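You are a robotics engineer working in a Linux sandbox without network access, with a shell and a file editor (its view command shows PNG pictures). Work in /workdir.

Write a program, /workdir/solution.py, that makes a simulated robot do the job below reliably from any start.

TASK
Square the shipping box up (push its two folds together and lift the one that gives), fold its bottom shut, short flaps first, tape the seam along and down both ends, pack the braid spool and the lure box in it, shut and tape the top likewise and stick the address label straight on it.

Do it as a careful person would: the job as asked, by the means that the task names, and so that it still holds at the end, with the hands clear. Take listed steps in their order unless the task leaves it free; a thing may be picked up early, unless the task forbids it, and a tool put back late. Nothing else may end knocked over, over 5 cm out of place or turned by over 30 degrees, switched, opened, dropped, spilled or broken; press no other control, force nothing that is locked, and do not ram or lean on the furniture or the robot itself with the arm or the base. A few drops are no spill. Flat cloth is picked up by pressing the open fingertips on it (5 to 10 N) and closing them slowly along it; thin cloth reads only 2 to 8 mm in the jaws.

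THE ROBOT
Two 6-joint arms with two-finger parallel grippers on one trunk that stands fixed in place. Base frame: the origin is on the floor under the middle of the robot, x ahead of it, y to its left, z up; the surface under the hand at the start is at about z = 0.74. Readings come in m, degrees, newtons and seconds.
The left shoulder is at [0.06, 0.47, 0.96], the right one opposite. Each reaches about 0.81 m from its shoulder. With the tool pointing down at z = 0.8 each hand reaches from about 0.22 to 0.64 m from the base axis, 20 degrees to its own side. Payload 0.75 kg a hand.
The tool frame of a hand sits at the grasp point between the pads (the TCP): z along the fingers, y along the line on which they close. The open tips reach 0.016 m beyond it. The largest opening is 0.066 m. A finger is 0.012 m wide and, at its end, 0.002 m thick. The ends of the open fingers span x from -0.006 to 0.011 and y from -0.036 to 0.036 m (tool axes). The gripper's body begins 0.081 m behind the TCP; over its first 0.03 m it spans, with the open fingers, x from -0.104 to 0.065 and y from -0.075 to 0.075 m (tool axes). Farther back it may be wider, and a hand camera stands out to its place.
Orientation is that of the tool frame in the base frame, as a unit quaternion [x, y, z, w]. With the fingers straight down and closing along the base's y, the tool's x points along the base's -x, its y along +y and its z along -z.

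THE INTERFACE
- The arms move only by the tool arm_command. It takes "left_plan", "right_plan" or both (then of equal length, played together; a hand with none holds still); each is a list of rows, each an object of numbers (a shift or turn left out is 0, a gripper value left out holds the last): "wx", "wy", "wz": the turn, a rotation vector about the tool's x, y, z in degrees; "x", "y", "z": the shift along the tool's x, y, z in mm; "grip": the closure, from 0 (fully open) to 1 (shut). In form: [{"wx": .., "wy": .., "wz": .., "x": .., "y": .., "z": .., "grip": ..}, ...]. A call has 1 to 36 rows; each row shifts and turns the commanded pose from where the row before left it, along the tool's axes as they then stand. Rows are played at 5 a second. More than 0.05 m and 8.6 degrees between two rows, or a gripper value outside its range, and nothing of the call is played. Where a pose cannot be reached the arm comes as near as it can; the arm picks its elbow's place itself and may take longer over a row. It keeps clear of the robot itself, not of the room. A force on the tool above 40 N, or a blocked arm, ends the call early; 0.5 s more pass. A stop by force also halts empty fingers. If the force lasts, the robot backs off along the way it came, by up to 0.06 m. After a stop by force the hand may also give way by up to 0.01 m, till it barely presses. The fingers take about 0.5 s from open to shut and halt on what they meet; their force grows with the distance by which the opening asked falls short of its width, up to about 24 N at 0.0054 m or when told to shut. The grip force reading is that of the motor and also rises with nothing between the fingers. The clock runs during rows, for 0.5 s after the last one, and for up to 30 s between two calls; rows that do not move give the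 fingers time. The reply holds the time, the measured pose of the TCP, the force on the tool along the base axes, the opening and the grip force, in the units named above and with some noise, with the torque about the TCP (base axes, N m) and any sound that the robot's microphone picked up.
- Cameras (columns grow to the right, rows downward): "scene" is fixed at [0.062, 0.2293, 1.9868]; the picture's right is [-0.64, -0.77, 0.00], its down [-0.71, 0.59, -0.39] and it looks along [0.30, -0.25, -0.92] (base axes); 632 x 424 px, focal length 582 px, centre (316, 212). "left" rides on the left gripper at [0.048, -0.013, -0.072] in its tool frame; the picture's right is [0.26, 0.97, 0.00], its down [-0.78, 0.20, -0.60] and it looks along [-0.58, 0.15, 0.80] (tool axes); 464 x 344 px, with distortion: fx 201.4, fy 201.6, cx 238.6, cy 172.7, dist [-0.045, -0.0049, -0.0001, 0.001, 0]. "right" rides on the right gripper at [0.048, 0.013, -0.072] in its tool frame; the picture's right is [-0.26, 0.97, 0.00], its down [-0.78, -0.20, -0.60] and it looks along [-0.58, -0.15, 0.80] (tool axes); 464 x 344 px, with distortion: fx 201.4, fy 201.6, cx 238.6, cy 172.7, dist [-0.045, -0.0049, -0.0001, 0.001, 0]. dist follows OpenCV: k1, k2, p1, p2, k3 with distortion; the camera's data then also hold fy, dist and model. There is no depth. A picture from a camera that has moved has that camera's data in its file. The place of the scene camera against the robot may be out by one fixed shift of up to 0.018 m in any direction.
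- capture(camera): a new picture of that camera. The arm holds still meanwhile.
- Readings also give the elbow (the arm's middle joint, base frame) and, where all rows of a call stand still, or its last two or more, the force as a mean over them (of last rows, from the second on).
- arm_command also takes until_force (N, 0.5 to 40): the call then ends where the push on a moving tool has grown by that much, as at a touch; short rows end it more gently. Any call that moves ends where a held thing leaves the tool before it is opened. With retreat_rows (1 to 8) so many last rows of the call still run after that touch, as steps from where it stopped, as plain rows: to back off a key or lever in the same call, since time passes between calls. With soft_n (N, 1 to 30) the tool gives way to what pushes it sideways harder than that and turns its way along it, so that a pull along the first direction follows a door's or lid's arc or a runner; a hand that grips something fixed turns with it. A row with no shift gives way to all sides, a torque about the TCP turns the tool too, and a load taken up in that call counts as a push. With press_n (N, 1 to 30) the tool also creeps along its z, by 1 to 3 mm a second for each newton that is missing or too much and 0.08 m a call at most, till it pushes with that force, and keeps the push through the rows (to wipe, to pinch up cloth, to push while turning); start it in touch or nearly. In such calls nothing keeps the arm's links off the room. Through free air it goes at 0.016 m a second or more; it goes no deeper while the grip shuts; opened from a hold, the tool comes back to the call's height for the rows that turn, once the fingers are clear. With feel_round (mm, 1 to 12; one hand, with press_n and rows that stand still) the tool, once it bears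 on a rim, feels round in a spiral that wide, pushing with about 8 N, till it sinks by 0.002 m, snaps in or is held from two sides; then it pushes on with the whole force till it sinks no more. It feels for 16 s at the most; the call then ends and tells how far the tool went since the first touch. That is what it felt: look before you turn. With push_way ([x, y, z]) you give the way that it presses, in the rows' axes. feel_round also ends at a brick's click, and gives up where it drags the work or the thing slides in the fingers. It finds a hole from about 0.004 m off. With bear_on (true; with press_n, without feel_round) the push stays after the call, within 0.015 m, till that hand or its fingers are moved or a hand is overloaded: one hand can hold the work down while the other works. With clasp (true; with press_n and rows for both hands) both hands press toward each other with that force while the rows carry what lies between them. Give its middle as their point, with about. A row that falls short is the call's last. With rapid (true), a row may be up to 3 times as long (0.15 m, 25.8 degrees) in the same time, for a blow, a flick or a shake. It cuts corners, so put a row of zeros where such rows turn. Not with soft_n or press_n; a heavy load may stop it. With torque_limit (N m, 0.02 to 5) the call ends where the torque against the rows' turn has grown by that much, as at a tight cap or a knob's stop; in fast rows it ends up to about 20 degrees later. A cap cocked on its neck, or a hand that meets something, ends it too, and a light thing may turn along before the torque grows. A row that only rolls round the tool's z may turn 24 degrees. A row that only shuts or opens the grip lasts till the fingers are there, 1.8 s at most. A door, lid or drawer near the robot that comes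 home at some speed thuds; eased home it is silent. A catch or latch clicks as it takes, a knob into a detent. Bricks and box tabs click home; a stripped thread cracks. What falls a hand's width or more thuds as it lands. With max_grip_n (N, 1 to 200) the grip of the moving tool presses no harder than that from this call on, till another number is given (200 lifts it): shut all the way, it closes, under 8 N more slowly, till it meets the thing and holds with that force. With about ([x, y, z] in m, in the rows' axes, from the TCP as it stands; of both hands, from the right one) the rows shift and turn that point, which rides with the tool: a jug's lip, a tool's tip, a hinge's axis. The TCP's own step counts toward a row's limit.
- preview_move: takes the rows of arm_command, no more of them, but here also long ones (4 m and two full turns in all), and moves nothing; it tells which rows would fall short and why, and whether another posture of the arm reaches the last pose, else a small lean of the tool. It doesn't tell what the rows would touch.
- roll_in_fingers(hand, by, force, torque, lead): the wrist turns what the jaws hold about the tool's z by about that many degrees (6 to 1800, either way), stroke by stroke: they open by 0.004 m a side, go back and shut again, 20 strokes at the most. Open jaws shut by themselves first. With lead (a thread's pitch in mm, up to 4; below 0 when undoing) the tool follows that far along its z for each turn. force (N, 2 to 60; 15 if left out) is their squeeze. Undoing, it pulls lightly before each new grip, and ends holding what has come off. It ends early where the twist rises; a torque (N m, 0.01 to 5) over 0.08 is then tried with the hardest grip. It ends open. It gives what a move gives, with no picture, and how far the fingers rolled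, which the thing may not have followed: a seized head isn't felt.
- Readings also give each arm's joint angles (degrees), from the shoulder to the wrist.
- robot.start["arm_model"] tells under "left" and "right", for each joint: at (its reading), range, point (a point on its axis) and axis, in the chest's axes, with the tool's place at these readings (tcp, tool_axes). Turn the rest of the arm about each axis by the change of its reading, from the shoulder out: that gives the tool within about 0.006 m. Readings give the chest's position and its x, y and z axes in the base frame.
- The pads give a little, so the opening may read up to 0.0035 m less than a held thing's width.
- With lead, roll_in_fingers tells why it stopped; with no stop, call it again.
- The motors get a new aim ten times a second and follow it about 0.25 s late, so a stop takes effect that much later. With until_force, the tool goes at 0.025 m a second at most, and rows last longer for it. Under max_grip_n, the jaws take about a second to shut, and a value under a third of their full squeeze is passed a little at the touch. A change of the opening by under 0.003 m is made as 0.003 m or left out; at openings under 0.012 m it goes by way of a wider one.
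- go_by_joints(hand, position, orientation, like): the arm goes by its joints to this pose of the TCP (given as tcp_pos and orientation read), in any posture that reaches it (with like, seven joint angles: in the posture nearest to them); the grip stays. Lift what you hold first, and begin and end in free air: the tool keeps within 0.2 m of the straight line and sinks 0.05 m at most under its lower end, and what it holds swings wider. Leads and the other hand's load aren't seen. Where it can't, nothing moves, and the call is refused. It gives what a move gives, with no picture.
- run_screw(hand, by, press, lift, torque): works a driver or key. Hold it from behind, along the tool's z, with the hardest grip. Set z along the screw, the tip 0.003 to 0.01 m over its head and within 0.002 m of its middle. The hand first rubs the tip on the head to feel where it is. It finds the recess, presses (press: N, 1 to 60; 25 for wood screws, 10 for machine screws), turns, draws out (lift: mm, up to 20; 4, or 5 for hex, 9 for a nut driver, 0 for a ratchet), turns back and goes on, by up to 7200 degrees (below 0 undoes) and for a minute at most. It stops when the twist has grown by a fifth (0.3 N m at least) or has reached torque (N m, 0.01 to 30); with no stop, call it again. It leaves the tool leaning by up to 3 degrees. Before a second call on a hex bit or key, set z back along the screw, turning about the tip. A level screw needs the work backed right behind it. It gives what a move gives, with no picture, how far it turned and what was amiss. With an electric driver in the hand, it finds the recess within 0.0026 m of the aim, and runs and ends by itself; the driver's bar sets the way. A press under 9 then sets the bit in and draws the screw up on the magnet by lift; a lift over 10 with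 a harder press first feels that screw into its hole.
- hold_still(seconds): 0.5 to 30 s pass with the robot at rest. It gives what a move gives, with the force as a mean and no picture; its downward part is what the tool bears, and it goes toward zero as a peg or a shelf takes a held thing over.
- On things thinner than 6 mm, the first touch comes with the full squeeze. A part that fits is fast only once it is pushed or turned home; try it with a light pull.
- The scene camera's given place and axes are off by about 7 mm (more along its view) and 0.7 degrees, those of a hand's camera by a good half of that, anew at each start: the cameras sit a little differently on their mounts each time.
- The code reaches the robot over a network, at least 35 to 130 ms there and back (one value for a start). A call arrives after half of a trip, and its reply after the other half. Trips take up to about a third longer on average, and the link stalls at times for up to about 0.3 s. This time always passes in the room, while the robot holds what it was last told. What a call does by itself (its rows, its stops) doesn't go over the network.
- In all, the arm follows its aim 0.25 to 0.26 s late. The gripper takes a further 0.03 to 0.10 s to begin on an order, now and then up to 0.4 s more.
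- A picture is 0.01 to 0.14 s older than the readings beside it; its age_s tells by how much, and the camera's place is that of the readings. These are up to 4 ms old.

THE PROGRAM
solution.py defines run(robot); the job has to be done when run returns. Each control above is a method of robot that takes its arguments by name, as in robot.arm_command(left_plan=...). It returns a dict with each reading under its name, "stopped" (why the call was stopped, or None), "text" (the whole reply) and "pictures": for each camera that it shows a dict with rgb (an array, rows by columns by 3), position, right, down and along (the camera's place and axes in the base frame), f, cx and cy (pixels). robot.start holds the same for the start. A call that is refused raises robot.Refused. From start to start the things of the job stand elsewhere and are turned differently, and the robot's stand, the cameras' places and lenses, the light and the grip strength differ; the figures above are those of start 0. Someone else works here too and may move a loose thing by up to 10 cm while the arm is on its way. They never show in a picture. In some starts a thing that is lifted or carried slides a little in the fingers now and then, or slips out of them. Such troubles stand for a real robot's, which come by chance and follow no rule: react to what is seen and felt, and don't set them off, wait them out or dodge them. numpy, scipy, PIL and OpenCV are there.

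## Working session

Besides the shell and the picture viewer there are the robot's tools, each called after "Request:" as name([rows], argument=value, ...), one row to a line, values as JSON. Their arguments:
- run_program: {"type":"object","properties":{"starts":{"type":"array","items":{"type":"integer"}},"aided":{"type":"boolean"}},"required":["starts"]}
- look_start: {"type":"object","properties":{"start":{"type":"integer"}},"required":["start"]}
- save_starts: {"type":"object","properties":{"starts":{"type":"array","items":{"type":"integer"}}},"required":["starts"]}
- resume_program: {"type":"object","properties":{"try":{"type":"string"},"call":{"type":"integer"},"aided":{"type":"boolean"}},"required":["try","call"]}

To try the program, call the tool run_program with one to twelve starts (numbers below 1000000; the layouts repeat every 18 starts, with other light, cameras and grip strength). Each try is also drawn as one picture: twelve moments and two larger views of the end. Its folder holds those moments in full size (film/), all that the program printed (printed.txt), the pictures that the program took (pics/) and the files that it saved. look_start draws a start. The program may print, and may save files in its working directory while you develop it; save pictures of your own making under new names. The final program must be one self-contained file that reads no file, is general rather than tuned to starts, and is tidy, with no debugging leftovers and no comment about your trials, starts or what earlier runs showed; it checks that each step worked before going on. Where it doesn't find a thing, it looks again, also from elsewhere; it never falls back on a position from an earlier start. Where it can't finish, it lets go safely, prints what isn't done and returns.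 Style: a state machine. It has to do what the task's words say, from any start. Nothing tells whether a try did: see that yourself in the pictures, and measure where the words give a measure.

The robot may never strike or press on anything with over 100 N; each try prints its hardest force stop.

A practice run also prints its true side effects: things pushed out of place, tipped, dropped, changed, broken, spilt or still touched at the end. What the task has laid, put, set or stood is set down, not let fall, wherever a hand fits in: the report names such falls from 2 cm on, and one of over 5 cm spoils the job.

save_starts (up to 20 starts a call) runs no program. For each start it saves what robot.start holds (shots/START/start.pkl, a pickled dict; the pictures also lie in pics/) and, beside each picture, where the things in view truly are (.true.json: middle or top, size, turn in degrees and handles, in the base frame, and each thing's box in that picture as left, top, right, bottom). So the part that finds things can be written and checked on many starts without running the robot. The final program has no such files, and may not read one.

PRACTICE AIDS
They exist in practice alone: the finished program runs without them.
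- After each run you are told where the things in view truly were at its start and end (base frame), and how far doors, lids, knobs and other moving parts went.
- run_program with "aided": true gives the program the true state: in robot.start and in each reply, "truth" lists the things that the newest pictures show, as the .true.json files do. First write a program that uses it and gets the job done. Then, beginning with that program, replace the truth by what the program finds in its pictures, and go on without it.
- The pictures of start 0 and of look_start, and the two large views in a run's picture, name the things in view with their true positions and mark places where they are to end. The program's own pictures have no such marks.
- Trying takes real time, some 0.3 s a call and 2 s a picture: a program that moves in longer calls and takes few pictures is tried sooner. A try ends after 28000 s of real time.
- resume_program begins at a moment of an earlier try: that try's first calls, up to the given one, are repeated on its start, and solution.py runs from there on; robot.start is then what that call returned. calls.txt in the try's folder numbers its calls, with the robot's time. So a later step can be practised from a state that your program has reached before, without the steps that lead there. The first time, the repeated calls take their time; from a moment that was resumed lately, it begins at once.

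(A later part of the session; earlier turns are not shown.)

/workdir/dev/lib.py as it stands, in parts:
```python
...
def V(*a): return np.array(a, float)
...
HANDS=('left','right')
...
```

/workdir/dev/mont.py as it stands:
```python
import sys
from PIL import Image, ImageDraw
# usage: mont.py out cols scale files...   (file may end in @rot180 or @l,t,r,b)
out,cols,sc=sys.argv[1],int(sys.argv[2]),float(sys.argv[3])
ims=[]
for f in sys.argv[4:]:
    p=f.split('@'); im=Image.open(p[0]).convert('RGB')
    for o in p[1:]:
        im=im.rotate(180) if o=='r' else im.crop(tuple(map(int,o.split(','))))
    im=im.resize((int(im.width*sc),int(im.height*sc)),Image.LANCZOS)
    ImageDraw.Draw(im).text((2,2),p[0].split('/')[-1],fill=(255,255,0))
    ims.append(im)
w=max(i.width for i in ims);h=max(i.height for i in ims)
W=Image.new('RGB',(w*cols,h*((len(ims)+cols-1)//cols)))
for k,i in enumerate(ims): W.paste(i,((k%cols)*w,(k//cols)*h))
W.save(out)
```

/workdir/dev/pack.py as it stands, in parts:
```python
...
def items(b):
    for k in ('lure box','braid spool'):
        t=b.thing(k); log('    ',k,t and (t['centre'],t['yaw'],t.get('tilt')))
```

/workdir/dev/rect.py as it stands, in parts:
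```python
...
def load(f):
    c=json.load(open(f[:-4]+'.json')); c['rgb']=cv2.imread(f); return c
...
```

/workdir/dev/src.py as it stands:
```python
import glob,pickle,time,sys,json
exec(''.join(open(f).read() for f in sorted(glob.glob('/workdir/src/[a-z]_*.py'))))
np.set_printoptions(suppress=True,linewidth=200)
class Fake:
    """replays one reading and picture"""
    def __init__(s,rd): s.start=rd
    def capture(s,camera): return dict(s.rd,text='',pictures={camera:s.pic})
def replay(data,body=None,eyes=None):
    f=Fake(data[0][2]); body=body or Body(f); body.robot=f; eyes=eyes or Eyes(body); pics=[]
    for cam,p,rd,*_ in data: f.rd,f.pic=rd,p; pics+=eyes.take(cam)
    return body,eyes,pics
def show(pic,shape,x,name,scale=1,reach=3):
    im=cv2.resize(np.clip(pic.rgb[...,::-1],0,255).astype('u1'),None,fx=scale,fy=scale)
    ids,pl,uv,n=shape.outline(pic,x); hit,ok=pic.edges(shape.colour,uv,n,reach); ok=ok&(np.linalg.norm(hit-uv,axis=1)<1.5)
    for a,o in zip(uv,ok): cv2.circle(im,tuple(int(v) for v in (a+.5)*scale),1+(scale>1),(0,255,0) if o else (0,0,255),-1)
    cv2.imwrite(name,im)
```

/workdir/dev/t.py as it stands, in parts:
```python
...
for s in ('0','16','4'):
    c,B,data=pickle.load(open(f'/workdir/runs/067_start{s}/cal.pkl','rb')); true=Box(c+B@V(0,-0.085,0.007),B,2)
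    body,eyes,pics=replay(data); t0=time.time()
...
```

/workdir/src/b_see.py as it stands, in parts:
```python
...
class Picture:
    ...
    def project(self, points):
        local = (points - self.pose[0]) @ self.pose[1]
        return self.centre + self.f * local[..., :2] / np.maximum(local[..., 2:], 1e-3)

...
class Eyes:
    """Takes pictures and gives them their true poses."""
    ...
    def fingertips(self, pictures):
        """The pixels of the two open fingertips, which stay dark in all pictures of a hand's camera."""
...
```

```bash
cd /workdir; ls runs | tr '\n' ' '; for r in 025 031 032 038 042; do echo "#### $r"; f=$(ls -d runs/${r}_* | head -1); sed -n '/^def exp/,/^def run/p' $f/solution.py | grep -v '^RESUME' | cut -c1-260; done
```

```text
002_start0 003_start0 004_start0 005_start0 006_start17 007_start7 008_start7 009_start7 010_start4 011_start4 012_start0 013_start0 014_start0 015_start0 016_start4 017_start4 018_start4 019_start4 020_start11 021_start4 022_start4 023_start4 024_start4 025_start4 026_start0 027_start0 028_start0 029_start4 030_start4 031_start4 032_start4 033_start4 034_start4 035_start4 036_start4 037_start4 038_start4 039_start4 040_start4 041_start4 042_start4 043_start4 044_start4 045_start4 046_start4 047_start4 048_start4 049_start4 050_start4 051_start4 052_start4 053_start4 054_start4 055_start4 056_start4 057_start4 058_start4 059_start4 060_start4 061_start4 062_start4 063_start4 064_start4 065_start4 066_start4 067_start0 067_start16 067_start4 #### 025
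def exp(b):
    RR=b.want('right')[1]; off=V(0,0.033,0.016)
    def local():
        c,B=blank(b); p,R=b.pose('right'); loc=B.T@(p+R@off-c); return (lambda x,y,z:c+B@V(x,y,z)),B,loc
    P,B,loc=local(); log(loc); y=-0.16
    def flap(): log('      flap',b.thing('shipping box back bottom flap')['now'],b.last['t'])
    RR=B@lean(-X,45,rot(Z,90)@DOWN)
    b.rel(right=(-0.015,0,0.005)); b.move(right=at(P(-0.152,y,0.016),RR,off)); b.move(right=at(P(-0.122,y,0.016),RR,off),step=0.005); flap(); b.cap('right')
    b.move(right=at(P(-0.108,y,0.04),RR,off),step=0.005); flap()
    r=0.062
    def pinch(a): return (P(-0.051-r*cosd(a),y,0.012+r*sind(a)),B@lean(-X,90-a,rot(Z,90)@DOWN))
    p0=b.want('right')[0]; p1=pinch(40)[0]
    b.play({'right':[(p0+(p1-p0)*k/8,RR,k/8) for k in range(1,9)]}); flap(); b.cap('right'); b.box()
    b.play({'right':[pinch(a) for a in range(45,91,5)]}); flap(); b.wait(10); flap(); b.box()
    b.move(grip={'right':0},n=4); flap()
    b.rel(right=(-0.04,0,0),step=0.01); flap(); b.cap('right')
#### 031
def exp(b):
    b.wait(3)
    c,B,al=true_frame(b); log(c,B.round(2),al)
    p,R=b.pose('right'); loc=B.T@(p-c); u=-0.05-loc[1]; log(loc,u)
    b.play({'right':[back_pinch(c,B,2,a,u) for a in range(80,47,-4)]}); b.box()
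    b.rel(left=(0,0.03,0.06)); b.move(left=(V(0.36,0.2,1.08),DOWN)); b.cap('scene')
    c,B,al=true_frame(b); far=c+B@V(0.136,0,0)
    path=[]
    for a in range(5,61,5):
        B2=B@rot(Y,a); c2=far+V(-0.001*a,0,0.0004*a)-B2@V(0.136,0,0); path.append(back_pinch(c2,B2,2,48,u))
    b.play({'right':path}); b.cap('scene'); frame_err(b,c2,B2)
    B3=rot(Z,10)@rot(X,-25)@standing(0); c3=origin(V(0.39,-0.06,0.93),B3,2)
    path=[back_pinch(c_,B_,2,48,u) for c_,B_ in chain((c2,B2),[(c3,B3)],0.015,4)]
    b.play({'right':path}); b.cap('scene'); frame_err(b,c3,B3)
    b.mem.update(c=c3,B=B3,u=u)
    l=front_pinch(c3,B3,2,5); b.move(left=(l[0]-l[1][:,2]*0.07,l[1]),grip={'left':0.3}); b.cap('left'); b.cap('scene')
#### 032
def exp(b):
    u=b.mem['u']; b.settle('right',tries=3); b.cap('scene')
    c,B,al=true_frame(b); frame_err(b,b.mem['c'],b.mem['B'])
    l=front_pinch(c,B,al,5); b.move(left=(l[0]-l[1][:,2]*0.07,l[1]),grip={'left':0.3}); b.settle('left'); b.cap('left')
    b.move(left=l,step=0.01); b.cap('left'); b.box()
    b.move(grip={'left':1},n=4); b.cap('scene'); frame_err(b,c,B)
    m0=c+B@V(0,-cosd(al),sind(al))*0.085; B1=standing(5); m1=V(0.40,-0.13,0.895)
    def st(a):
        k=min(1,a/90); m,Bk=lerp((m0,B),(m1,B1),100)[max(0,int(k*100)-1)]
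        ck=origin(m,Bk,a)
        return ck,Bk,back_pinch(ck,Bk,a,40-15*k,u),front_pinch(ck,Bk,a,5+10*k)
    for a0,a1 in((4,20),(20,48),(48,92),(92,120),(120,148)):
        S=[st(a) for a in range(a0+2,a1+1,2)]
        b.play({'right':[s[2] for s in S],'left':[s[3] for s in S]}); b.cap('scene'); frame_err(b,*S[-1][:2])
    b.wait(8); b.box()
    S=[st(a) for a in range(146,89,-4)]
    b.play({'right':[s[2] for s in S],'left':[s[3] for s in S]}); b.cap('scene'); frame_err(b,*S[-1][:2])
    b.rel(left=(0,0,-0.02),right=(0,0,-0.02),step=0.005); b.box()
    b.move(grip={'left':0.4,'right':0.4},n=4); b.box()
    b.move(**{h:(b.want(h)[0]-b.want(h)[1][:,2]*0.08,None) for h in HANDS}); b.cap('scene'); b.box(); b.wait(10); b.box()
#### 038
def exp(b):
    for h in HANDS: b.arm[h].bias[:]=0
    b.sync('right',V(0.38,-0.25,1.08),lean(-Y,25)); b.move(left=(V(0.33,0.15,1.05),DOWN),grip={'left':1,'right':0}); b.cap('scene')
    m,S=stand_frame(b); log(m,S[:,0])
    r=long_pinch(m,S,-1,0.0,-28); b.move(right=(r[0]-r[1][:,2]*0.06,r[1])); b.move(right=r,step=0.015); b.move(grip={'right':1},n=4); b.box()
    m1=V(0.38,-0.13,0.927); S1=rot(Z,-50)
    b.play({'right':[long_pinch(m_,S_,-1,0,-22) for m_,S_ in chain((m,S),[(m+Z*0.015,S),(m1+Z*0.015,S1),(m1,S1)],0.01,5)]}); b.box()
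    b.move(grip={'right':0},n=4); r=b.want('right'); b.move(right=(r[0]-r[1][:,2]*0.07,None))
    b.move(right=(V(0.42,-0.33,1.08),DOWN),grip={'right':1}); b.cap('scene'); b.box()
    m,S=stand_frame(b); log(m,S[:,0]); b.mem.update(m=m,S=S)
    P={'left':short_path(m,S,-1),'right':short_path(m,S,1)}
    b.move(**{h:(p[0][0]+Z*0.06,p[0][1]) for h,p in P.items()})
    b.play({h:p[:20] for h,p in P.items()}); b.box()
    b.play({h:p[20:] for h,p in P.items()}); b.box()
    b.wait(8); b.box(); b.cap('scene')
    b.play({h:p[::-2][:12]+[(p[10][0]+Z*0.05,p[10][1])] for h,p in P.items()}); b.box(); b.cap('scene')
    m,S=stand_frame(b); log(m,S[:,0]); b.mem.update(m=m,S=S)
    L=lambda a:long2(m,S,1,a); R=lambda a:long2(m,S,-1,a); up=lambda w,z:(w[0]+Z*z,w[1])
    b.move(left=up(L(-25),0.06),right=up(R(-55),0.09)); b.move(left=L(-25),right=R(-55)); b.box()
    for k0,k1 in ((0,8),(8,16),(16,22),(22,25)):
        b.play({'left':[L(max(-25+k*2,-55+k*6.2)) for k in range(k0+1,k1+1)],'right':[R(-55+k*6.2) for k in range(k0+1,k1+1)]}); b.box()
    b.cap('scene'); b.wait(6); b.box()
    b.rel(left=(0,0.03,0.08),right=(-0.03,-0.03,0.08)); b.cap('scene'); b.box()
#### 042
def exp(b):
    m,S=stand_frame(b); log(m,S[:,0])
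    up=lambda w,z,o=0:(w[0]+Z*z+S[:,1]*o,w[1]); back=lambda w,d:(w[0]-w[1][:,2]*d,w[1])
    r=long_pinch(m,S,-1,0.0,-35); b.move(left=(V(0.36,0.05,1.06),lean(Y,20)),right=back(r,0.07),grip={'right':0}); b.move(right=r,step=0.015); b.move(grip={'right':1},n=4); b.box()
    m1=V(0.39,-0.115,0.927); S1=rot(Z,-35)
    b.play({'right':[long_pinch(m_,S_,-1,0,-33) for m_,S_ in chain((m,S),[(m+Z*0.012,S),(m1+Z*0.012,S1),(m1,S1)],0.01,5)]}); b.cap('scene'); b.box()
    m,S=stand_frame(b); log(m,S[:,0]); b.mem.update(m=m,S=S)
    L=lambda a,dz=0:long2(m,S,1,a,dz=dz); R=lambda a,dz=0:long2(m,S,-1,a,dz=dz); P=lambda a,dz=-0.004:up(long_pinch(m1,S1,-1,0,a),dz)
    b.move(left=up(L(-10),0.05,0.015),right=P(-33)); b.move(left=up(L(-10),0,0.015)); b.move(left=L(0)); b.box()
    for k0,k1 in ((0,6),(6,12),(12,18)):
        b.track({'left':[L(k*5.1) for k in range(k0+1,k1+1)],'right':[P(-33+min(k*2,13)) for k in range(k0+1,k1+1)]},every=2,extra=k1==18); b.box()
    b.relax(); b.move(left=L(90,-0.016),n=8); b.box()
    b.play({'right':[P(a) for a in range(-16,17,4)]}); b.box(); b.wait(2)
    b.play({'right':[P(a) for a in range(12,-1,-4)]}); b.move(grip={'right':0.2},n=4); b.box()
    b.move(right=back(P(0),0.05)); b.move(right=up(R(-10),0.07,-0.02),grip={'right':1}); b.move(right=up(R(-10),0.0,-0.02)); b.cap('scene'); b.box()
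    for k0,k1 in ((0,6),(6,12),(12,18)):
        b.track({'right':[R(-10+k*5.7) for k in range(k0+1,k1+1)]},every=3,extra=0); b.box()
    b.relax(); b.move(right=R(90,-0.014),n=5); b.box()
    b.cap('scene'); b.wait(6); b.box()
    b.rel(left=(0,0.03,0.08),right=(-0.03,-0.03,0.08),step=0.012); b.cap('scene'); b.box()
```

```bash
cd /workdir; for r in 055 058 060 061 064 065 066; do echo "#### $r"; f=$(ls -d runs/${r}_* | head -1); sed -n '/^def exp/,/^def run/p' $f/solution.py | grep -v '^RESUME' | cut -c1-260; done; sed -n '220,300p' dev/lib.py | grep -v '^RESUME' | cut -c1-220; cat dev/b.py dev/L dev/P
```

```text
#### 055
def exp(b):
    m,S=stand_frame(b); b.mem.update(m=m,S=S); A=0.01
    up=lambda w,z,o=0:(w[0]+Z*z+S[:,1]*o,w[1]); R=lambda a,dz=0:long2(m,S,-1,a,dz=dz)
    b.move(right=up(R(-10),0.07,-0.02),grip={'right':1}); b.move(right=up(R(-10),0.0,-0.02))
    b.track({'right':[R(-10+k*5.7) for k in range(1,19)]},every=3,extra=0); b.relax(); b.move(right=R(90,-0.004),n=5); b.box()
    b.rel(left=S@V(0,0.025,0.07),step=0.012); b.move(left=straddle(m,S,A,0.07,0.02),grip={'left':0}); b.settle('left'); b.box()
    b.track({'left':[straddle(m,S,A,0.05-k*0.005,0.018-k*0.0018) for k in range(0,11)]},every=3,extra=0); b.box()
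    b.move(left=straddle(m,S,A,-0.01),n=3); b.box()
    b.rel(right=S@V(0,-0.05,0.05)); b.move(right=(V(0.33,-0.33,1.03),DOWN),grip={'right':0}); b.box()
    b.move(right=(V(0.40,-0.47,0.95),DOWN)); b.cap('scene','right')
    t=b.thing('red tape gun'); tip,G=gun_down(V(*t['centre']),t['yaw']); R=gtool(G,90); b.mem.update(tip=tip,G=G)
    b.jmove('right',*at(tip+Z*0.07,R)); b.settle('right'); b.cap('right')
    b.move(right=at(tip,R),step=0.015); b.settle('right')
    b.move(grip={'right':1},n=6,max_grip_n=10); gtrue(b)
    r=0.195
    b.play({'right':[at(tip+G@V(r*(1-cosd(a)),0,r*sind(a)),R) for a in range(3,31,3)]}); gtrue(b)
    b.move(grip={'right':1},n=3,max_grip_n=200); gtrue(b)
    b.move(right=(V(0.40,-0.48,1.05),None)); gtrue(b)
    b.jmove('right',*gpose(m,S,0.18,0.02,0,l=-0.03)); gtrue(b,m,S); b.cap('left','scene')
#### 058
def exp(b):
    m,S=stand_frame(b); b.mem.update(m=m,S=S); gtrue(b,m,S); T=dict(g=b.mem['grip'],psi=b.mem['psi'],l=0)
    def go(a,z,lam,F=V(0,0,0),step=0.008,gain=0.8):
        G=gframe(S,lam); b.exert('right',(S@F,-G@T['g']),(4*Z,G@V(0.07,0.015,0)))
        b.move(right=gpose(m,S,a,z,lam,psi=T['psi'],grip=T['g'],l=T['l']),step=step,n=3); Q,_=gtrue(b,m,S); T['l']-=gain*((Q-m)@S[:,1])
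    err=lambda:S.T@(b.pose('right')[0]-b.want('right')[0])
    go(0.17,-0.02,-20,step=0.03,gain=0); T=dict(g=b.mem['grip'],psi=b.mem['psi'],l=0)
    go(0.15,-0.05,-20); W=V(-3.8,0,0)
    go(0.119,-0.05,-20,W); go(0.119,-0.03,-10,W); go(0.119,-0.01,-3,W); z=-0.01
    while z<0.035 and err()[0]>-0.012:
        z+=0.005; go(0.119,z,0,W,gain=0)
    D=V(0,0,-6); z-=0.002; go(0.08,z,0,D); b.box()
    b.relax(); b.via('left',(b.want('left')[0]+S@V(-0.01,0,0.05),None),side_hold(m,S,-0.03,0.03)); b.move(left=side_hold(m,S,-0.03,-0.008),step=0.01); b.box()
    for a,lam in((0.04,10),(0,18),(-0.04,24),(-0.09,30)):
        z+=np.clip(err()[2],-0.004,0.004); go(a,z,lam,D)
    b.box(); b.cap('scene'); b.mem.update(z=z,T=T)
    for a,lam in((-0.115,40),(-0.13,52),(-0.14,62)): go(a,z,lam,D)
    for a,dz,lam in((-0.125,-0.02,66),(-0.125,-0.035,68),(-0.125,-0.05,68),(-0.125,-0.065,68)): go(a,z+dz,lam,V(4.5,0,0))
    b.box()
#### 060
def exp(b):
    m,S,T,z=(b.mem[k] for k in ('m','S','T','z'))
    def go(a,z,lam,F=V(0,0,0),step=0.008,gain=0.8):
        G=gframe(S,lam); b.exert('right',(S@F,-G@T['g']),(4*Z,G@V(0.07,0.015,0)))
        b.move(right=gpose(m,S,a,z,lam,psi=T['psi'],grip=T['g'],l=T['l']),step=step,n=3); Q,_=gtrue(b,m,S); T['l']-=gain*((Q-m)@S[:,1])
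    D=V(0,0,-5)
    go(-0.115,z,40,D); go(-0.145,z-0.004,50,D); go(-0.148,z-0.04,58)
    for dz in (-0.04,-0.055,-0.075): go(-0.13,z+dz,60,V(3,0,0))
    b.box()
    go(-0.17,z-0.07,55); go(-0.19,z-0.02,35); go(-0.22,z+0.05,15); b.box()
    b.relax(); b.rel(left=(0,0,0.06)); b.move(left=(V(0.36,0.15,1.0),None))
    tip,G=b.mem['tip'],b.mem['G']; R=gtool(G,90)
    b.exert('right',(4*Z,V(0,0,0)))
    b.move(right=gpose(m,S,-0.1,0.06,0,l=-0.2)); b.move(right=gpose(m,S,0.12,0.0,0,l=-0.22)); b.cap('scene')
    b.jmove('right',V(0.40,-0.48,1.05),R); gtrue(b); r=0.195
    b.move(right=at(tip+G@V(r*(1-cosd(30)),0,r*sind(30)+0.02),R)); gtrue(b); gun(b)
    b.exert('right',(2*Z,V(0,0,0))); b.move(right=at(tip+G@V(r*(1-cosd(30)),0,r*sind(30)),R),step=0.006,grip={'right':1},max_grip_n=10); gtrue(b)
    b.play({'right':[at(tip+G@V(r*(1-cosd(a)),0,r*sind(a)),R) for a in range(27,-1,-3)]}); gtrue(b); gun(b)
    b.exert('right'); b.move(grip={'right':0},n=4,max_grip_n=200); b.rel(right=(0,0,0.1)); gun(b)
    p,R=look_pose('right',m+S@V(0.12,0,-0.03),lean(S[:,0],10,frame_x(-Z,S[:,0])),0.16,up=25); b.jmove('right',V(0.40,-0.48,1.05),DOWN); b.move(right=(p,R)); b.cap('right','scene')
#### 061
def exp(b):
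    b.jmove('right',V(0.40,-0.48,1.05),DOWN); b.cap('scene')
    m,S=stand_frame(b); yaw=math.degrees(math.atan2(S[1,0],S[0,0])); log(m,yaw)
    c0=m-Z*0.062; c1=V(0.38,-0.04,0.99)
    def both(k,gap=0): return {h:clasp(h,k[0],rot(Z,k[1]),k[2],k[3],gap) for h in HANDS}
    K=[(c0,yaw,0,40),(c0+Z*0.04,yaw,0,35),(c1,0,0,0),(c1,0,-90,0),(c1,0,-180,0),(V(0.36,-0.10,0.9),0,-180,-30),(V(0.36,-0.10,0.815),0,-180,-35),(V(0.36,-0.10,0.795),0,-180,-35)]
    for h,(p,R) in both(K[0],0.04).items(): b.jmove(h,p+Z*0.08,R,grip=0)
    b.move(**both(K[0],0.03)); b.settle(*HANDS); b.move(**both(K[0],0.0),step=0.006); b.box()
    def press(k,F=6):
        n=rot(Z,k[1])[:,1]; b.exert('left',(-F*n,V(0,0,0))); b.exert('right',(F*n,V(0,0,0)))
    press(K[0]); b.move(**both(K[0]),n=8); b.cap('scene'); b.box()
    for k0,k1 in zip(K,K[1:]):
        press(k1); P=[both(k) for k in between(k0,k1,12)]
        b.play({h:[p[h] for p in P] for h in HANDS}); b.cap('scene'); b.box()
    b.exert('left'); b.exert('right'); b.move(**both(K[-1]),n=8); b.move(**both(K[-1],0.03),step=0.008); b.rel(left=(0,0.03,0.1),right=(0,-0.03,0.1)); b.cap('scene'); b.box()
#### 064
def exp(b):
    b.cap('scene'); m,S=up_frame(b); c=V(m[0],m[1],0.79)
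    p,R=clasp('right',c,S,-180,-35,0.03); b.jmove('right',p+Z*0.1,R); b.move(right=(p,R))
    b.move(right=clasp('right',V(0.345,-0.06,0.79),np.eye(3),-180,-35),step=0.012); b.box(); b.rel(right=(0,-0.05,0.03)); b.cap('scene'); b.box()
    m,S=up_frame(b); log(m,S[:,0])
    for name,a in (('lure box',-0.033),('braid spool',0.022)):
        if name=='lure box': z=0.755; off=0
        else:
            t=b.thing(name); c=V(*t['centre']); d=Y; tip=c-0.003*d; z=0.757; off=15
            tip[2]=z
            b.jmove('left',*item_pose(tip+Z*0.2,d),grip=0); b.move(left=item_pose(tip+Z*0.05,d)); b.settle('left'); b.cap('left')
            b.move(left=item_pose(tip,d),step=0.01); b.cap('left'); items(b)
            b.move(grip={'left':1},n=6,max_grip_n=12); items(b)
            b.move(left=item_pose(V(tip[0],tip[1],1.0),d)); b.cap('left'); items(b)
        d=rot(Z,off)@S[:,1]; P=lambda z,l=-0.03:item_pose(V(m[0],m[1],z)+S@V(a,l,0),d)
        b.jmove('left',*P(0.975)); b.settle('left'); b.cap('left','scene'); items(b); b.box()
        b.move(left=P(0.87),step=0.015); b.cap('left'); items(b); b.box()
        b.move(left=P(z+0.012),step=0.01); b.cap('left','scene'); items(b); b.box()
        b.move(grip={'left':0.15 if off==0 else 0},n=6); items(b)
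        b.move(left=P(0.975),step=0.015); b.move(left=item_pose(V(0.36,0.16,1.0),Y)); b.cap('scene'); items(b); b.box()
#### 065
def exp(b):
    b.sync('right',V(0.40,-0.48,1.05),DOWN); b.cap('scene'); m,S=stand_frame(b); b.mem.update(m=m,S=S)
    t=b.thing('address label'); d=rot(Z,t['yaw']+90)@X; e=V(*t['centre'])-d*0.057; b.mem.update(e=e,d=d)
    for s in (1,-1): log(s,ik('left',*label_pose(e,d,s=s)).round(),ik('left',*label_pose(m+S@V(-0.04,0.043,0),S[:,0],s=s)).round())
    s=1
    b.sync('left',*label_pose(e-d*0.06+Z*0.08,d,s=s)); b.move(left=label_pose(e-d*0.03+Z*0.012,d,s=s),grip={'left':0.4}); b.settle('left'); b.cap('left')
    b.move(left=label_pose(e+d*0.014-Z*0.003,d,s=s),step=0.008); b.cap('left'); lab(b)
    b.move(grip={'left':1},n=4); b.cap('left'); lab(b)
    b.rel(left=-d*0.02+Z*0.01,step=0.005); b.cap('left'); lab(b)
    b.rel(left=-d*0.04+Z*0.02,step=0.005); b.cap('left'); lab(b)
    b.rel(left=-d*0.05+Z*0.06,step=0.01); b.cap('left','scene'); lab(b)
#### 066
def exp(b):
    m,S=b.mem['m'],b.mem['S']; d=S[:,0]
    def lab(b):
        t=b.thing('address label'); log('    label',t and ((S.T@(V(*t['centre'])-m)*1000).round(),t['yaw'],t['tilt'],t['foot_top_z']))
    P=lambda a,z,p=20:label_pose(m+S@V(a,0.043,z),d,p)
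    b.rel(left=(0,0,0.14)); b.move(left=P(-0.04,0.10)); b.settle('left'); b.cap('left','scene'); lab(b)
    for a,z in ((-0.025,0.07),(-0.028,0.05),(-0.035,0.03),(-0.04,0.015),(-0.042,0.006)):
        b.move(left=P(a,z),step=0.006); b.cap('left'); lab(b)
    R=lambda a,z,l=0.043:at(m+S@V(a,l,z),lean(-S[:,1],15,frame_x(-Z,d)))
    b.jmove('right',*R(0.03,0.06),grip=1); b.move(right=R(0.03,-0.004),step=0.008); b.cap('right','scene'); lab(b)
    b.move(grip={'left':0.8},n=4); b.cap('left'); lab(b)
    b.move(left=P(-0.08,0.012),step=0.005); b.cap('left','scene'); lab(b)
    b.move(left=P(-0.16,0.06)); b.move(right=R(-0.045,-0.004),step=0.008); b.rel(right=(0,-0.05,0.08)); b.cap('right','scene'); lab(b); b.box()
    for w in poses:
        w=(np.array(w[0],float),start[1] if w[1] is None else w[1])+tuple(w[2:])
        n=max(1,math.ceil(np.linalg.norm(w[0]-start[0])/step),math.ceil(angle_between(start[1],w[1])/ang))
        out+=[x+tuple(w[2:]) for x in lerp(start,w,n)]; start=w
    return out

def run(robot):
    b=Bot(robot)
    try: exp(b)
    finally: b.snap()
def jac(h,q):
    p,R,e,w=fk(h,q); Rw=rot(Z,q[0]); F=Rw@rot(Y,q[1]+q[2])
    axes=[Z,Rw@Y,Rw@Y,F@Z,F@rot(Z,q[3])@Y,R@Z]; pts=[SH[h],SH[h],e,w,w,w]
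    return np.column_stack([np.r_[np.cross(a,p-o),a] for a,o in zip(axes,pts)])
TIP=V(0,0,0.016)
def at(tip,R,off=TIP): return (np.asarray(tip,float)-R@off,R)
def lean(d,deg,R=DOWN):
    """tool whose wrist leans toward horizontal direction d"""
    return rot(np.cross(Z,unit(d)),deg)@R
import sys,pickle,glob
# b.py exp.py [try call]
src=open('/workdir/dev/lib.py').read()
res=None
files=[a for a in sys.argv[1:] if a.endswith('.py')]; rest=[a for a in sys.argv[1:] if not a.endswith('.py')]
if rest:
    d=glob.glob(f'/workdir/runs/{int(rest[0]):03d}_*')[0]; n=int(rest[1])
    res=pickle.dumps((n,pickle.load(open(d+'/hist.pkl','rb'))[n])); print(d.split('/')[-1],n)
open('/workdir/solution.py','w').write(src+f'\nRESUME={res!r}\n'+'\n'.join(open('/workdir/dev/'+f).read() for f in files))
#!/bin/bash
# L [try] : show the log of a try without joints
d=$(ls -d /workdir/runs/${1:-}* | tail -1); echo $d; sed 's/ |q.*//' $d/log.txt | grep -v ' cap '; tail -5 $d/printed.txt | cut -c1-300
#!/bin/bash
# P cols scale [glob] : montage of the last try's pictures
d=$(ls -d /workdir/runs/${T:-}* | tail -1); python3 /workdir/dev/mont.py /tmp/a.png $1 $2 $(ls $d/pics/*${3:-}.png | grep -v /000_ | sed "s/\$/${4:-}/")
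```

View /workdir/start0/pics/000_scene.png

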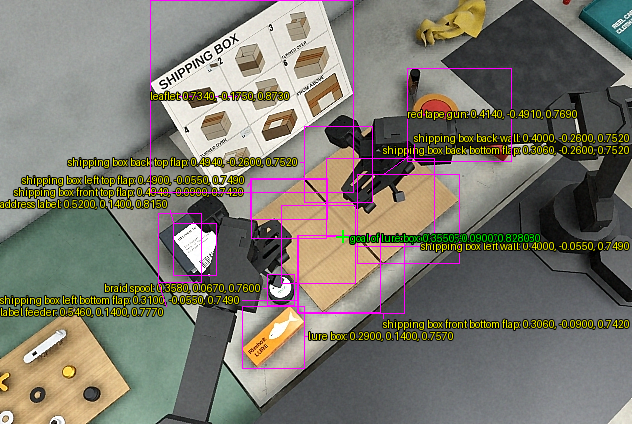

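```bash
cd /workdir/dev; cat layouts.py | head -30; python3 - <<'E'
import json,glob
for s in range(18):
    T={}
    for f in glob.glob(f'/workdir/shots/{s}/pics/*.true.json'):
        d=json.load(open(f))
        for t in (d if isinstance(d,list) else d.get('things',[])): T[t['name']]=t
    if s==0:
        for k,t in T.items(): print(k,{a:b for a,b in t.items() if a not in('name','box')})
    o=[]
    for k in ('shipping box','braid spool','lure box','address label','red tape gun'):
        t=T.get(k); o.append(f"{k[:5]} "+(f"{t['centre'][0]:.2f},{t['centre'][1]:.2f} y{t['yaw']:.0f}" if t else '-'))
    print(s,' | '.join(o), '|', [ (k,[round(x,2) for x in t['centre'][:2]]) for k,t in T.items() if not k.startswith(('shipping','braid','lure','address','red tape')) and 'centre' in t])
E
python3 mont.py /tmp/a.png 4 0.6 $(for s in 1 2 3 5 6 7 8 9 10 12 13 17; do ls /workdir/shots/$s/pics/*scene.png; done)
```

```text
import json,glob,numpy as np
for s in range(18):
    T={}
    for f in glob.glob(f'/workdir/shots/{s}/pics/*.true.json'):
        for t in json.load(open(f))['things']: T[t['name']]=t
    w=T['shipping box back wall']; a=np.arctan2(-w['axis'][1],-w['axis'][0]); c=np.array(w['centre'][:2])+0.17*np.array([-np.sin(a),np.cos(a)]); b={'yaw':np.degrees(a)-90}
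    o=f"{s:2d} box {c[0]:.3f} {c[1]:6.3f} {b['yaw']+90:4.0f}"
    for n in ('braid spool','lure box','label feeder','red tape gun','leaflet'):
        if n in T:
            t=T[n]; p=t['centre']; o+=f" |{n.split()[-1][:4]} {p[0]:.2f} {p[1]:5.2f} {t['yaw']+(0 if 'gun' in n else 90):4.0f}"
    print(o)
shipping box {'centre': [0.4, -0.09, 0.742], 'size': [0.24, 0.101, 0.004], 'yaw': -90.0, 'tilt': 0, 'foot_top_z': [0.74, 0.743]}
braid spool {'centre': [0.358, 0.067, 0.76], 'size': [0.056, 0.056, 0.04], 'yaw': -87.0, 'tilt': 0, 'foot_top_z': [0.74, 0.78]}
shipping box inside {'top': [0.355, -0.09, 0.828], 'size': [0.228, 0.158], 'yaw': -90.0}
lure box {'centre': [0.29, 0.14, 0.757], 'size': [0.13, 0.045, 0.035], 'yaw': -87.0, 'tilt': 0, 'foot_top_z': [0.74, 0.775]}
address label {'centre': [0.52, 0.14, 0.815], 'size': [0.076, 0.114, 0.0], 'yaw': -90.0, 'tilt': 0, 'foot_top_z': [0.814, 0.816]}
shipping box front bottom flap {'centre': [0.306, -0.09, 0.742], 'handles': [[0.271, -0.051, 0.742]], 'moves': 'turns', 'axis': [0.0, 1.0, 0.0], 'pivot': [0.349, -0.09, 0.742], 'now': 0.0, 'shut_open': [90.0, 0.0]}
shipping box left bottom flap {'centre': [0.31, -0.055, 0.749], 'handles': [[0.275, -0.082, 0.75]], 'moves': 'turns', 'axis': [0.0, -1.0, 0.03], 'pivot': [0.353, -0.055, 0.749], 'now': 0.0, 'shut_open': [90.0, 0.0]}
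shipping box back bottom flap {'centre': [0.306, -0.26, 0.752], 'handles': [[0.271, -0.299, 0.752]], 'moves': 'turns', 'axis': [0.0, -1.0, 0.0], 'pivot': [0.349, -0.26, 0.752], 'now': 0.0, 'shut_open': [90.0, 0.0]}
shipping box left wall {'centre': [0.4, -0.055, 0.749], 'moves': 'turns', 'axis': [-1.0, 0.0, 0.0], 'pivot': [0.4, -0.14, 0.75], 'now': 2.0, 'shut_open': [90.0, 0.0]}
shipping box back wall {'centre': [0.4, -0.26, 0.752], 'moves': 'turns', 'axis': [-1.0, 0.0, 0.0], 'pivot': [0.4, -0.38, 0.75], 'now': 178.0, 'shut_open': [90.0, 0.0]}
shipping box front top flap {'centre': [0.494, -0.09, 0.742], 'handles': [[0.529, -0.09, 0.742]], 'moves': 'turns', 'axis': [0.0, -1.0, 0.0], 'pivot': [0.451, -0.09, 0.742], 'now': 0.0, 'shut_open': [90.0, 0.0]}
shipping box left top flap {'centre': [0.49, -0.055, 0.749], 'handles': [[0.525, -0.055, 0.749]], 'moves': 'turns', 'axis': [0.0, 1.0, -0.03], 'pivot': [0.447, -0.055, 0.749], 'now': 0.0, 'shut_open': [90.0, 0.0]}
shipping box back top flap {'centre': [0.494, -0.26, 0.752], 'handles': [[0.529, -0.26, 0.752]], 'moves': 'turns', 'axis': [0.0, 1.0, 0.0], 'pivot': [0.451, -0.26, 0.752], 'now': 0.0, 'shut_open': [90.0, 0.0]}
label feeder {'centre': [0.546, 0.14, 0.777], 'size': [0.12, 0.118, 0.075], 'yaw': -90.0, 'tilt': 0, 'foot_top_z': [0.74, 0.815]}
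red tape gun {'centre': [0.414, -0.491, 0.769], 'size': [0.307, 0.125, 0.058], 'yaw': 10.0, 'tilt': 0, 'foot_top_z': [0.74, 0.798], 'handles': [[0.325, -0.524, 0.769]]}
leaflet {'centre': [0.734, -0.175, 0.873], 'size': [0.42, 0.193, 0.265], 'yaw': -90.0, 'tilt': 0, 'foot_top_z': [0.74, 1.005]}
0 shipp 0.40,-0.09 y-90 | braid 0.36,0.07 y-87 | lure  0.29,0.14 y-87 | addre 0.52,0.14 y-90 | red t 0.41,-0.49 y10 | [('label feeder', [0.55, 0.14]), ('leaflet', [0.73, -0.17])]
1 shipp 0.38,-0.01 y-107 | braid 0.44,0.18 y-137 | lure  0.34,0.33 y112 | addre 0.55,0.24 y-115 | red t 0.45,-0.40 y24 | [('label feeder', [0.57, 0.23]), ('black crank grip', [0.43, 0.58]), ('gold cap nut', [0.5, 0.6])]
2 shipp 0.40,-0.09 y-90 | braid 0.42,0.15 y-67 | lure  0.25,0.20 y94 | addre 0.52,0.14 y-90 | red t - | [('label feeder', [0.55, 0.14]), ('black crank grip', [0.43, 0.48]), ('gold cap nut', [0.5, 0.5])]
3 shipp - | braid 0.38,0.11 y-95 | lure  0.28,0.07 y96 | addre 0.52,0.09 y-90 | red t - | [('label feeder', [0.55, 0.09]), ('leaflet', [0.73, -0.23])]
4 shipp 0.45,-0.09 y-90 | braid 0.41,0.09 y-173 | lure  0.39,0.23 y-20 | addre 0.57,0.14 y-90 | red t - | [('label feeder', [0.6, 0.14]), ('black crank grip', [0.48, 0.48]), ('gold cap nut', [0.55, 0.5])]
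5 shipp 0.39,-0.17 y-77 | braid 0.40,0.04 y93 | lure  0.34,0.15 y-33 | addre 0.56,0.11 y-92 | red t - | [('label feeder', [0.59, 0.11])]
6 shipp 0.33,-0.10 y-75 | braid 0.30,0.19 y84 | lure  0.41,0.12 y-109 | addre 0.55,0.16 y-93 | red t - | [('label feeder', [0.58, 0.16]), ('black crank grip', [0.43, 0.48]), ('gold cap nut', [0.5, 0.5])]
7 shipp 0.40,-0.09 y-90 | braid 0.39,0.17 y-99 | lure  0.25,0.20 y90 | addre 0.52,0.14 y-90 | red t - | [('label feeder', [0.55, 0.14]), ('black crank grip', [0.43, 0.48]), ('gold cap nut', [0.5, 0.5])]
8 shipp 0.45,-0.14 y-90 | braid 0.46,0.04 y100 | lure  0.36,0.12 y-11 | addre 0.57,0.09 y-90 | red t - | [('label feeder', [0.6, 0.09])]
9 shipp 0.34,-0.05 y-74 | braid 0.40,0.21 y34 | lure  0.30,0.28 y68 | addre 0.56,0.17 y-92 | red t 0.42,-0.41 y4 | [('label feeder', [0.59, 0.17]), ('black crank grip', [0.43, 0.54])]
10 shipp 0.38,-0.12 y-81 | braid 0.37,0.20 y61 | lure  0.35,0.11 y-4 | addre 0.51,0.15 y-73 | red t - | [('label feeder', [0.54, 0.15]), ('leaflet', [0.71, -0.17])]
11 shipp - | braid 0.49,0.15 y89 | lure  0.32,0.16 y-91 | addre 0.57,0.09 y-90 | red t - | [('label feeder', [0.6, 0.09])]
12 shipp 0.40,-0.12 y-77 | braid 0.39,0.06 y-5 | lure  0.53,0.18 y-97 | addre 0.65,0.15 y-72 | red t - | [('leaflet', [0.79, -0.16]), ('label feeder', [0.68, 0.15])]
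13 shipp - | braid 0.43,0.10 y48 | lure  0.32,0.14 y75 | addre 0.55,0.08 y-87 | red t 0.44,-0.52 y15 | [('label feeder', [0.58, 0.08]), ('leaflet', [0.75, -0.24])]
14 shipp 0.38,-0.11 y-88 | braid 0.46,0.14 y-109 | lure  0.36,0.12 y-87 | addre 0.61,0.13 y-84 | red t - | [('label feeder', [0.64, 0.13])]
15 shipp - | braid 0.49,0.20 y94 | lure  0.34,0.19 y-90 | addre 0.64,0.17 y-92 | red t 0.46,-0.42 y-5 | [('label feeder', [0.67, 0.17]), ('leaflet', [0.76, -0.16]), ('black crank grip', [0.48, 0.54])]
16 shipp - | braid 0.44,0.17 y127 | lure  0.33,0.17 y-110 | addre 0.55,0.15 y-93 | red t 0.52,-0.42 y3 | [('label feeder', [0.58, 0.15])]
17 shipp 0.45,-0.12 y-83 | braid 0.43,0.09 y-19 | lure  0.40,0.21 y146 | addre 0.59,0.14 y-88 | red t 0.55,-0.49 y20 | [('label feeder', [0.62, 0.14])]
```

View /tmp/a.png

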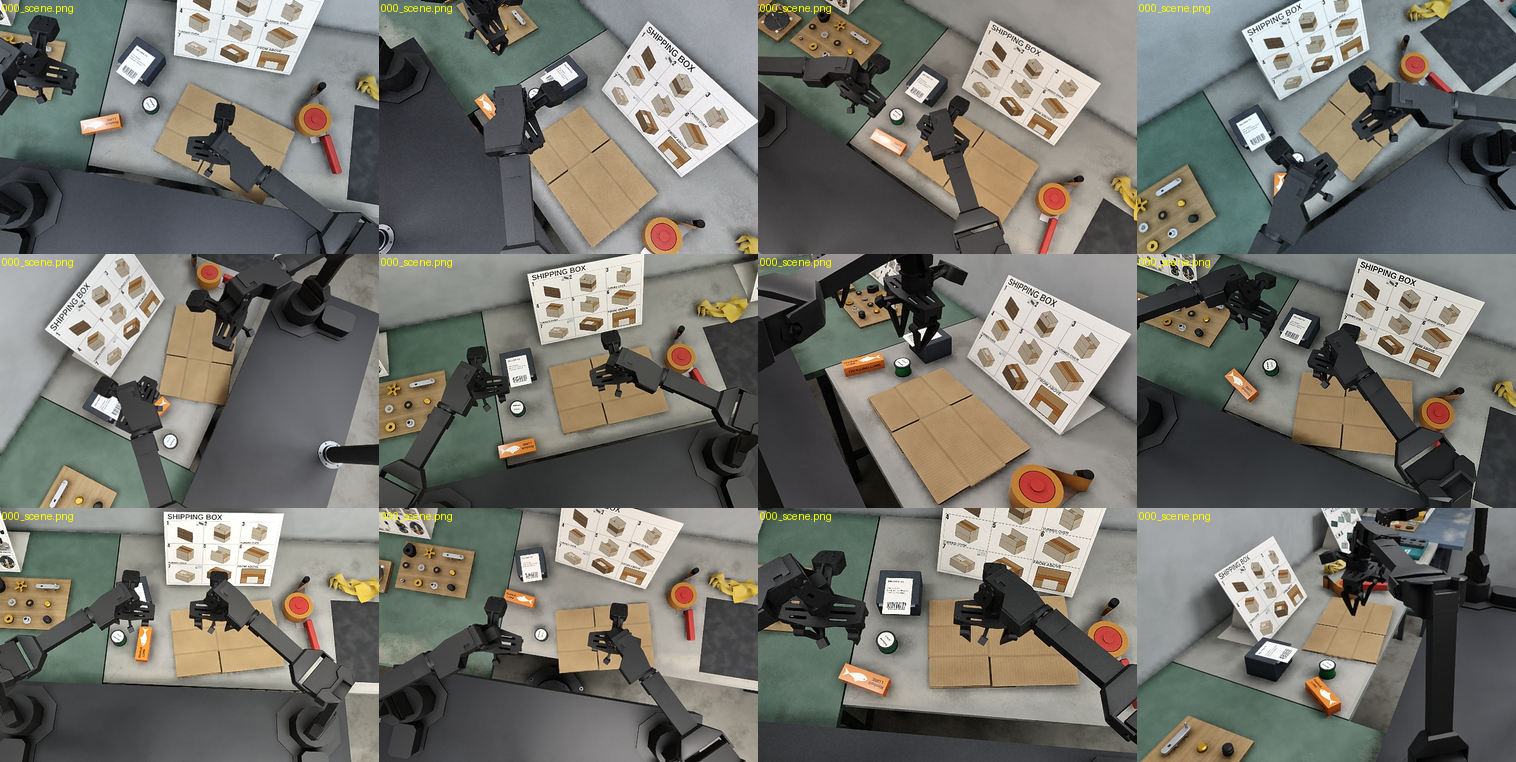

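```bash
cd /workdir/dev; cat > t2.py <<'E'
from src import *
ims=[]
for s in ('0','16','4'):
    c,B,data=pickle.load(open(f'/workdir/runs/067_start{s}/cal.pkl','rb'))
    body,eyes,pics=replay(data)
    for h in HANDS:
        ps=[p for p in pics if p.camera==h]; tips=eyes.fingertips(ps); light=np.percentile([p.rgb for p in ps],80,axis=0)
        u,v=tips.mean(0).astype(int); im=cv2.resize(np.clip(light[v-35:v+45,u-125:u+125,::-1]*1.3,0,255).astype('u1'),None,fx=3,fy=3)
        for t in tips: cv2.circle(im,tuple(int(x) for x in (t-V(u-125,v-35)+.5)*3),2,(0,0,255),-1)
        for t in ps[0].project(ps[0].tool[0]+Eyes.FINGERTIPS@ps[0].tool[1].T): cv2.circle(im,tuple(int(x) for x in (t-V(u-125,v-35)+.5)*3),2,(0,255,0),-1)
        ims.append(im); print(s,h,tips.round(1).ravel(),ps[0].f,ps[0].centre)
cv2.imwrite('/tmp/a.png',np.vstack([np.hstack(ims[i:i+2]) for i in (0,2,4)]))
E
python3 t2.py
```

```text
0 left [182.4 119.1 312.1 151.4] 201.4 [238.6 172.7]
0 right [165.6 143.8 307.4 106.1] 201.4 [238.6 172.7]
16 left [166.1 119.6 296.1 150.8] 201.4 [238.6 172.7]
16 right [167.8 152.8 297.6 119.8] 201.4 [238.6 172.7]
4 left [181.1 110.8 305.1 141.6] 201.4 [238.6 172.7]
4 right [162.8 148.6 301.1 114.4] 201.4 [238.6 172.7]
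```

View /tmp/a.png

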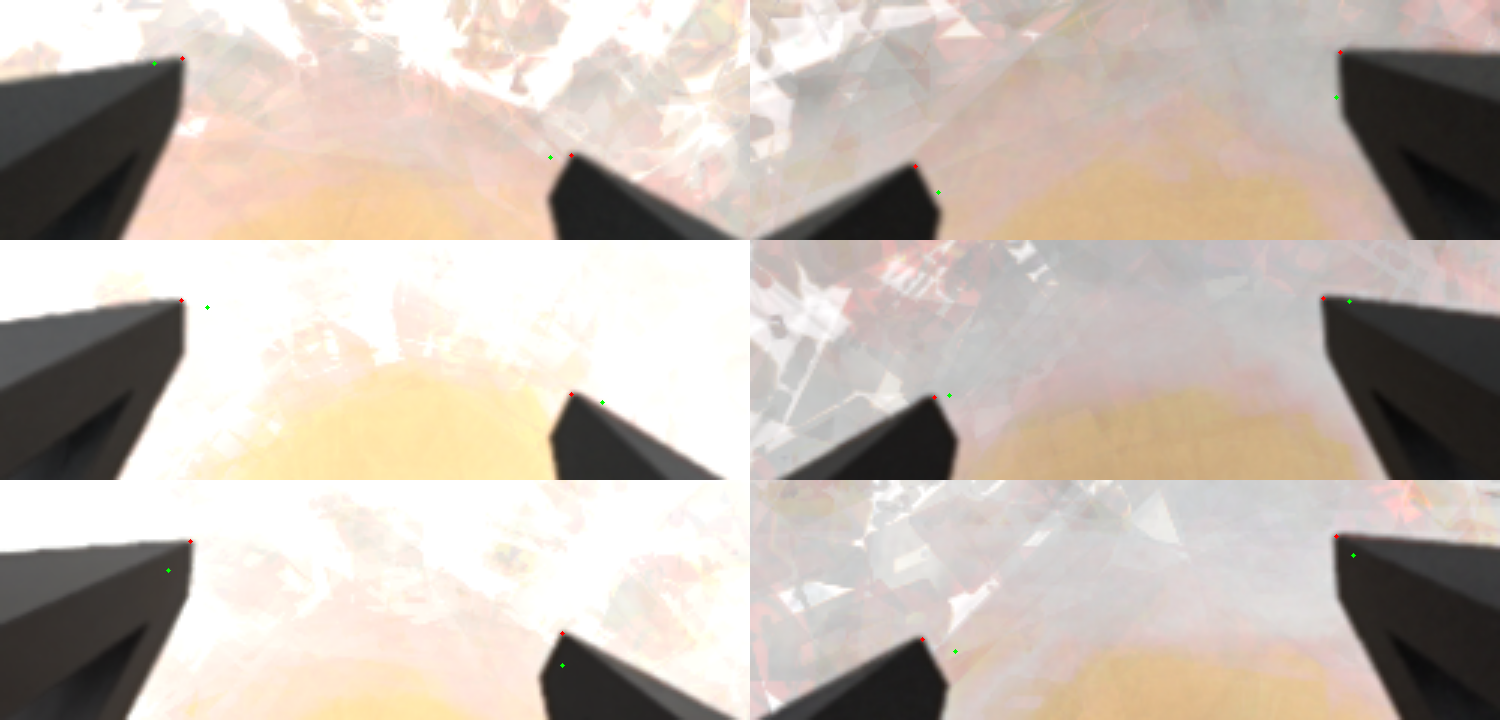

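```bash
cd /workdir; for r in 024 025; do sed -n '/^def exp/,/^def run/p' runs/${r}_*/solution.py | grep -v '^RESUME' | cut -c1-200 | head -$([ $r = 024 ] && echo 24 || echo 0); dev/L $r | cut -c1-130 | tail -32; done; dev/L 032 | cut -c1-150 | tail -42
```

```text
def exp(b):
    RR=b.want('right')[1]; off=V(0,0.033,0.016)
    def local():
        c,B=blank(b); p,R=b.pose('right'); loc=B.T@(p+R@off-c); return (lambda x,y,z:c+B@V(x,y,z)),B,loc
    P,B,loc=local(); log(loc); y=-0.16
    def flap(): log('      flap',b.thing('shipping box back bottom flap')['now'],b.last['t'])
    RR=B@lean(-X,45,rot(Z,90)@DOWN)
    b.move(right=at(P(-0.14,y,0.018),RR,off)); b.move(right=at(P(-0.118,y,0.018),RR,off),step=0.005); flap(); b.cap('right')
    b.move(right=at(P(-0.108,y,0.04),RR,off),step=0.005); flap()
    r=0.062
    def pinch(a): return (P(-0.051-r*cosd(a),y,0.012+r*sind(a)),B@lean(-X,90-a,rot(Z,90)@DOWN))
    p0=b.want('right')[0]; p1=pinch(40)[0]
    b.play({'right':[(p0+(p1-p0)*k/8,RR,k/8) for k in range(1,9)]}); flap(); b.cap('right'); b.box()
    b.play({'right':[pinch(a) for a in range(45,91,5)]}); flap(); b.wait(10); flap(); b.box()
    b.move(grip={'right':0},n=4); flap()
    b.rel(right=(-0.04,0,0),step=0.01); flap(); b.cap('right')
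/workdir/runs/024_start4
[-0.13944209 -0.16001977  0.03925947]
#15  r 349 -268 791 e -2 -2 -2 F -3 -1 6 w66
#16  r 368 -269 789 e -4 -6 -4 F -9 -7 6 w66
      flap -2.5 33.0
#18  r 382 -264 814 e -1 -1 0 F -2 0 -4 w66
      flap -10.3 34.6
#19  r 382 -264 792 e 2 -1 0 F 0 -1 4 w0
      flap -10.3 36.8
    babof=-10 lw=2
#21  r 424 -260 814 e -3 -1 0 F -6 -4 2 w0
      flap -10.3 39.4
      flap -10.3 49.9
    babof=-10 lw=2
#23  r 424 -259 814 e -3 0 0 F -4 -2 0 w66
      flap -10.3 51.6
#24  r 385 -260 813 e -3 -1 -1 F 6 2 -3 w66
      flap -10.3 53.0
/workdir/runs/025_start4
[-0.13944209 -0.16001977  0.03925947]
#15  r 338 -265 819 e 1 -1 -1 F 3 3 -4 w66
#16  r 338 -266 790 e -1 0 0 F 2 2 1 w66
#17  r 368 -264 790 e -1 -1 -1 F -4 -3 2 w66
      flap -16.9 34.1
#19  r 378 -264 810 e -5 -1 -4 F -4 0 -8 w66
      flap -30.7 35.9
#20  r 382 -266 794 e 2 -3 2 F -8 -7 13 w3
      flap -37.1 38.0
    babof=-37 lw=2 rw=2
#22  r 433 -248 826 e 5 11 13 F 0 3 9 w4
      flap -79.9 40.6
      flap -80.8 51.1
    babof=-81 lw=2 rw=2
#24  r 427 -255 817 e 0 4 3 F 0 1 2 w66
      flap -54.3 52.9
#25  r 384 -260 813 e -3 -1 -1 F 6 3 -2 w66
      flap -45.8 54.2
#38 settle l 383 12 1064 e 0 0 0 F -6 7 -3 w46
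#40  l 388 -19 1001 e 0 -1 -1 F 0 -1 2 w46
    BOX[0.474, -0.052, 0.9] y-171 t69 babof=-40 lw=4 rw=4
#42  l 387 -19 998 e 0 -1 -4 F -1 0 2 w2
     box err [-1.  3. -1.] [-2. -1.  0.] al 5.5
    BOX[0.473, -0.048, 0.898] y-171 t67 babof=-41 fbof=-2 lw=6 rw=6
#44  r 333 -132 1018 e -7 1 -8 F 5 8 4 w3
#44  l 379 -20 984 e -4 -3 -13 F 6 -8 -3 w2
     box err [ -4.   8. -11.] [ 4. -1.  1.] al 21.599999999999994
    BOX[0.464, -0.037, 0.88] y-172 t77 babof=-33 fbof=-8 lw=22 rw=22
#46  r 362 -188 1020 e -8 2 -7 F 5 8 4 w3
#46  l 354 -18 982 e -8 -5 -13 F 3 -6 -5 w2
     box err [ -8.   4. -11.] [ 2. -0.  1.] al 48.80000000000001
    BOX[0.436, -0.029, 0.876] y-172 t82 babof=-31 fbof=-10 lw=49 rw=49
#48  r 425 -242 1007 e -9 5 -6 F -8 2 0 w3
#48  l 308 -37 999 e 0 -1 -6 F 2 -4 -4 w2
     box err [-4. 10. -6.] [2. 2. 1.] al 88.7
    babof=-26 fbof=-14 lw=89 rw=89
#50  r 462 -232 1005 e -11 0 -7 F -10 0 0 w3
#50  l 277 -49 997 e 7 2 -9 F 0 4 -7 w2
     box err [ 4. 12. -9.] [1. 2. 1.] al 112.7
    babof=-26 fbof=-12 lw=113 rw=113
#52  r 491 -209 1006 e -9 -7 -6 F -10 -5 0 w2
#52  l 253 -78 1000 e 10 5 -6 F -2 13 -7 w2
     box err [  4.  16. -10.] [-1.  2.  2.] al 135.0
    babof=-24 fbof=-10 lw=135 rw=135
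    babof=-24 fbof=-10 lw=135 rw=135
#55  r 426 -247 1006 e -5 1 -6 F 6 6 3 w3
#55  l 305 -40 1001 e -6 -4 -5 F -6 7 -8 w2
     box err [-14.   3.  -8.] [ 1.  4. -1.] al 91.9
    babof=-27 batf=2 fbof=-13 lw=92 rw=92
#57  l 308 -40 985 e -4 -3 -1 F 3 -8 7 w2
#57  r 429 -247 998 e -3 1 5 F -1 0 17 w3
    babof=-30 fbof=-12 lw=90 rw=90
#58  l 312 -37 984 e 1 0 -2 F 1 -3 2 w40
#58  r 428 -245 999 e -3 2 7 F -2 0 -1 w40
    !! None ["right hand out of reach, approached as far as the arm can: row 1 (row 1: the arm can't take that pose from this posture; short by 0.0 m 
    babof=-35 lw=90 rw=90
#59  l 310 -17 1060 e 0 -1 -3 F 1 0 -3 w40
#59  r 425 -295 1051 e -9 -14 -13 F 0 0 -4 w40
    BOX[0.387, -0.034, 0.876] y-176 t90 babof=-35 ftf=2 lw=90 rw=90
    BOX[0.387, -0.034, 0.876] y-176 t90 babof=-35 ftf=2 lw=90 rw=90
```

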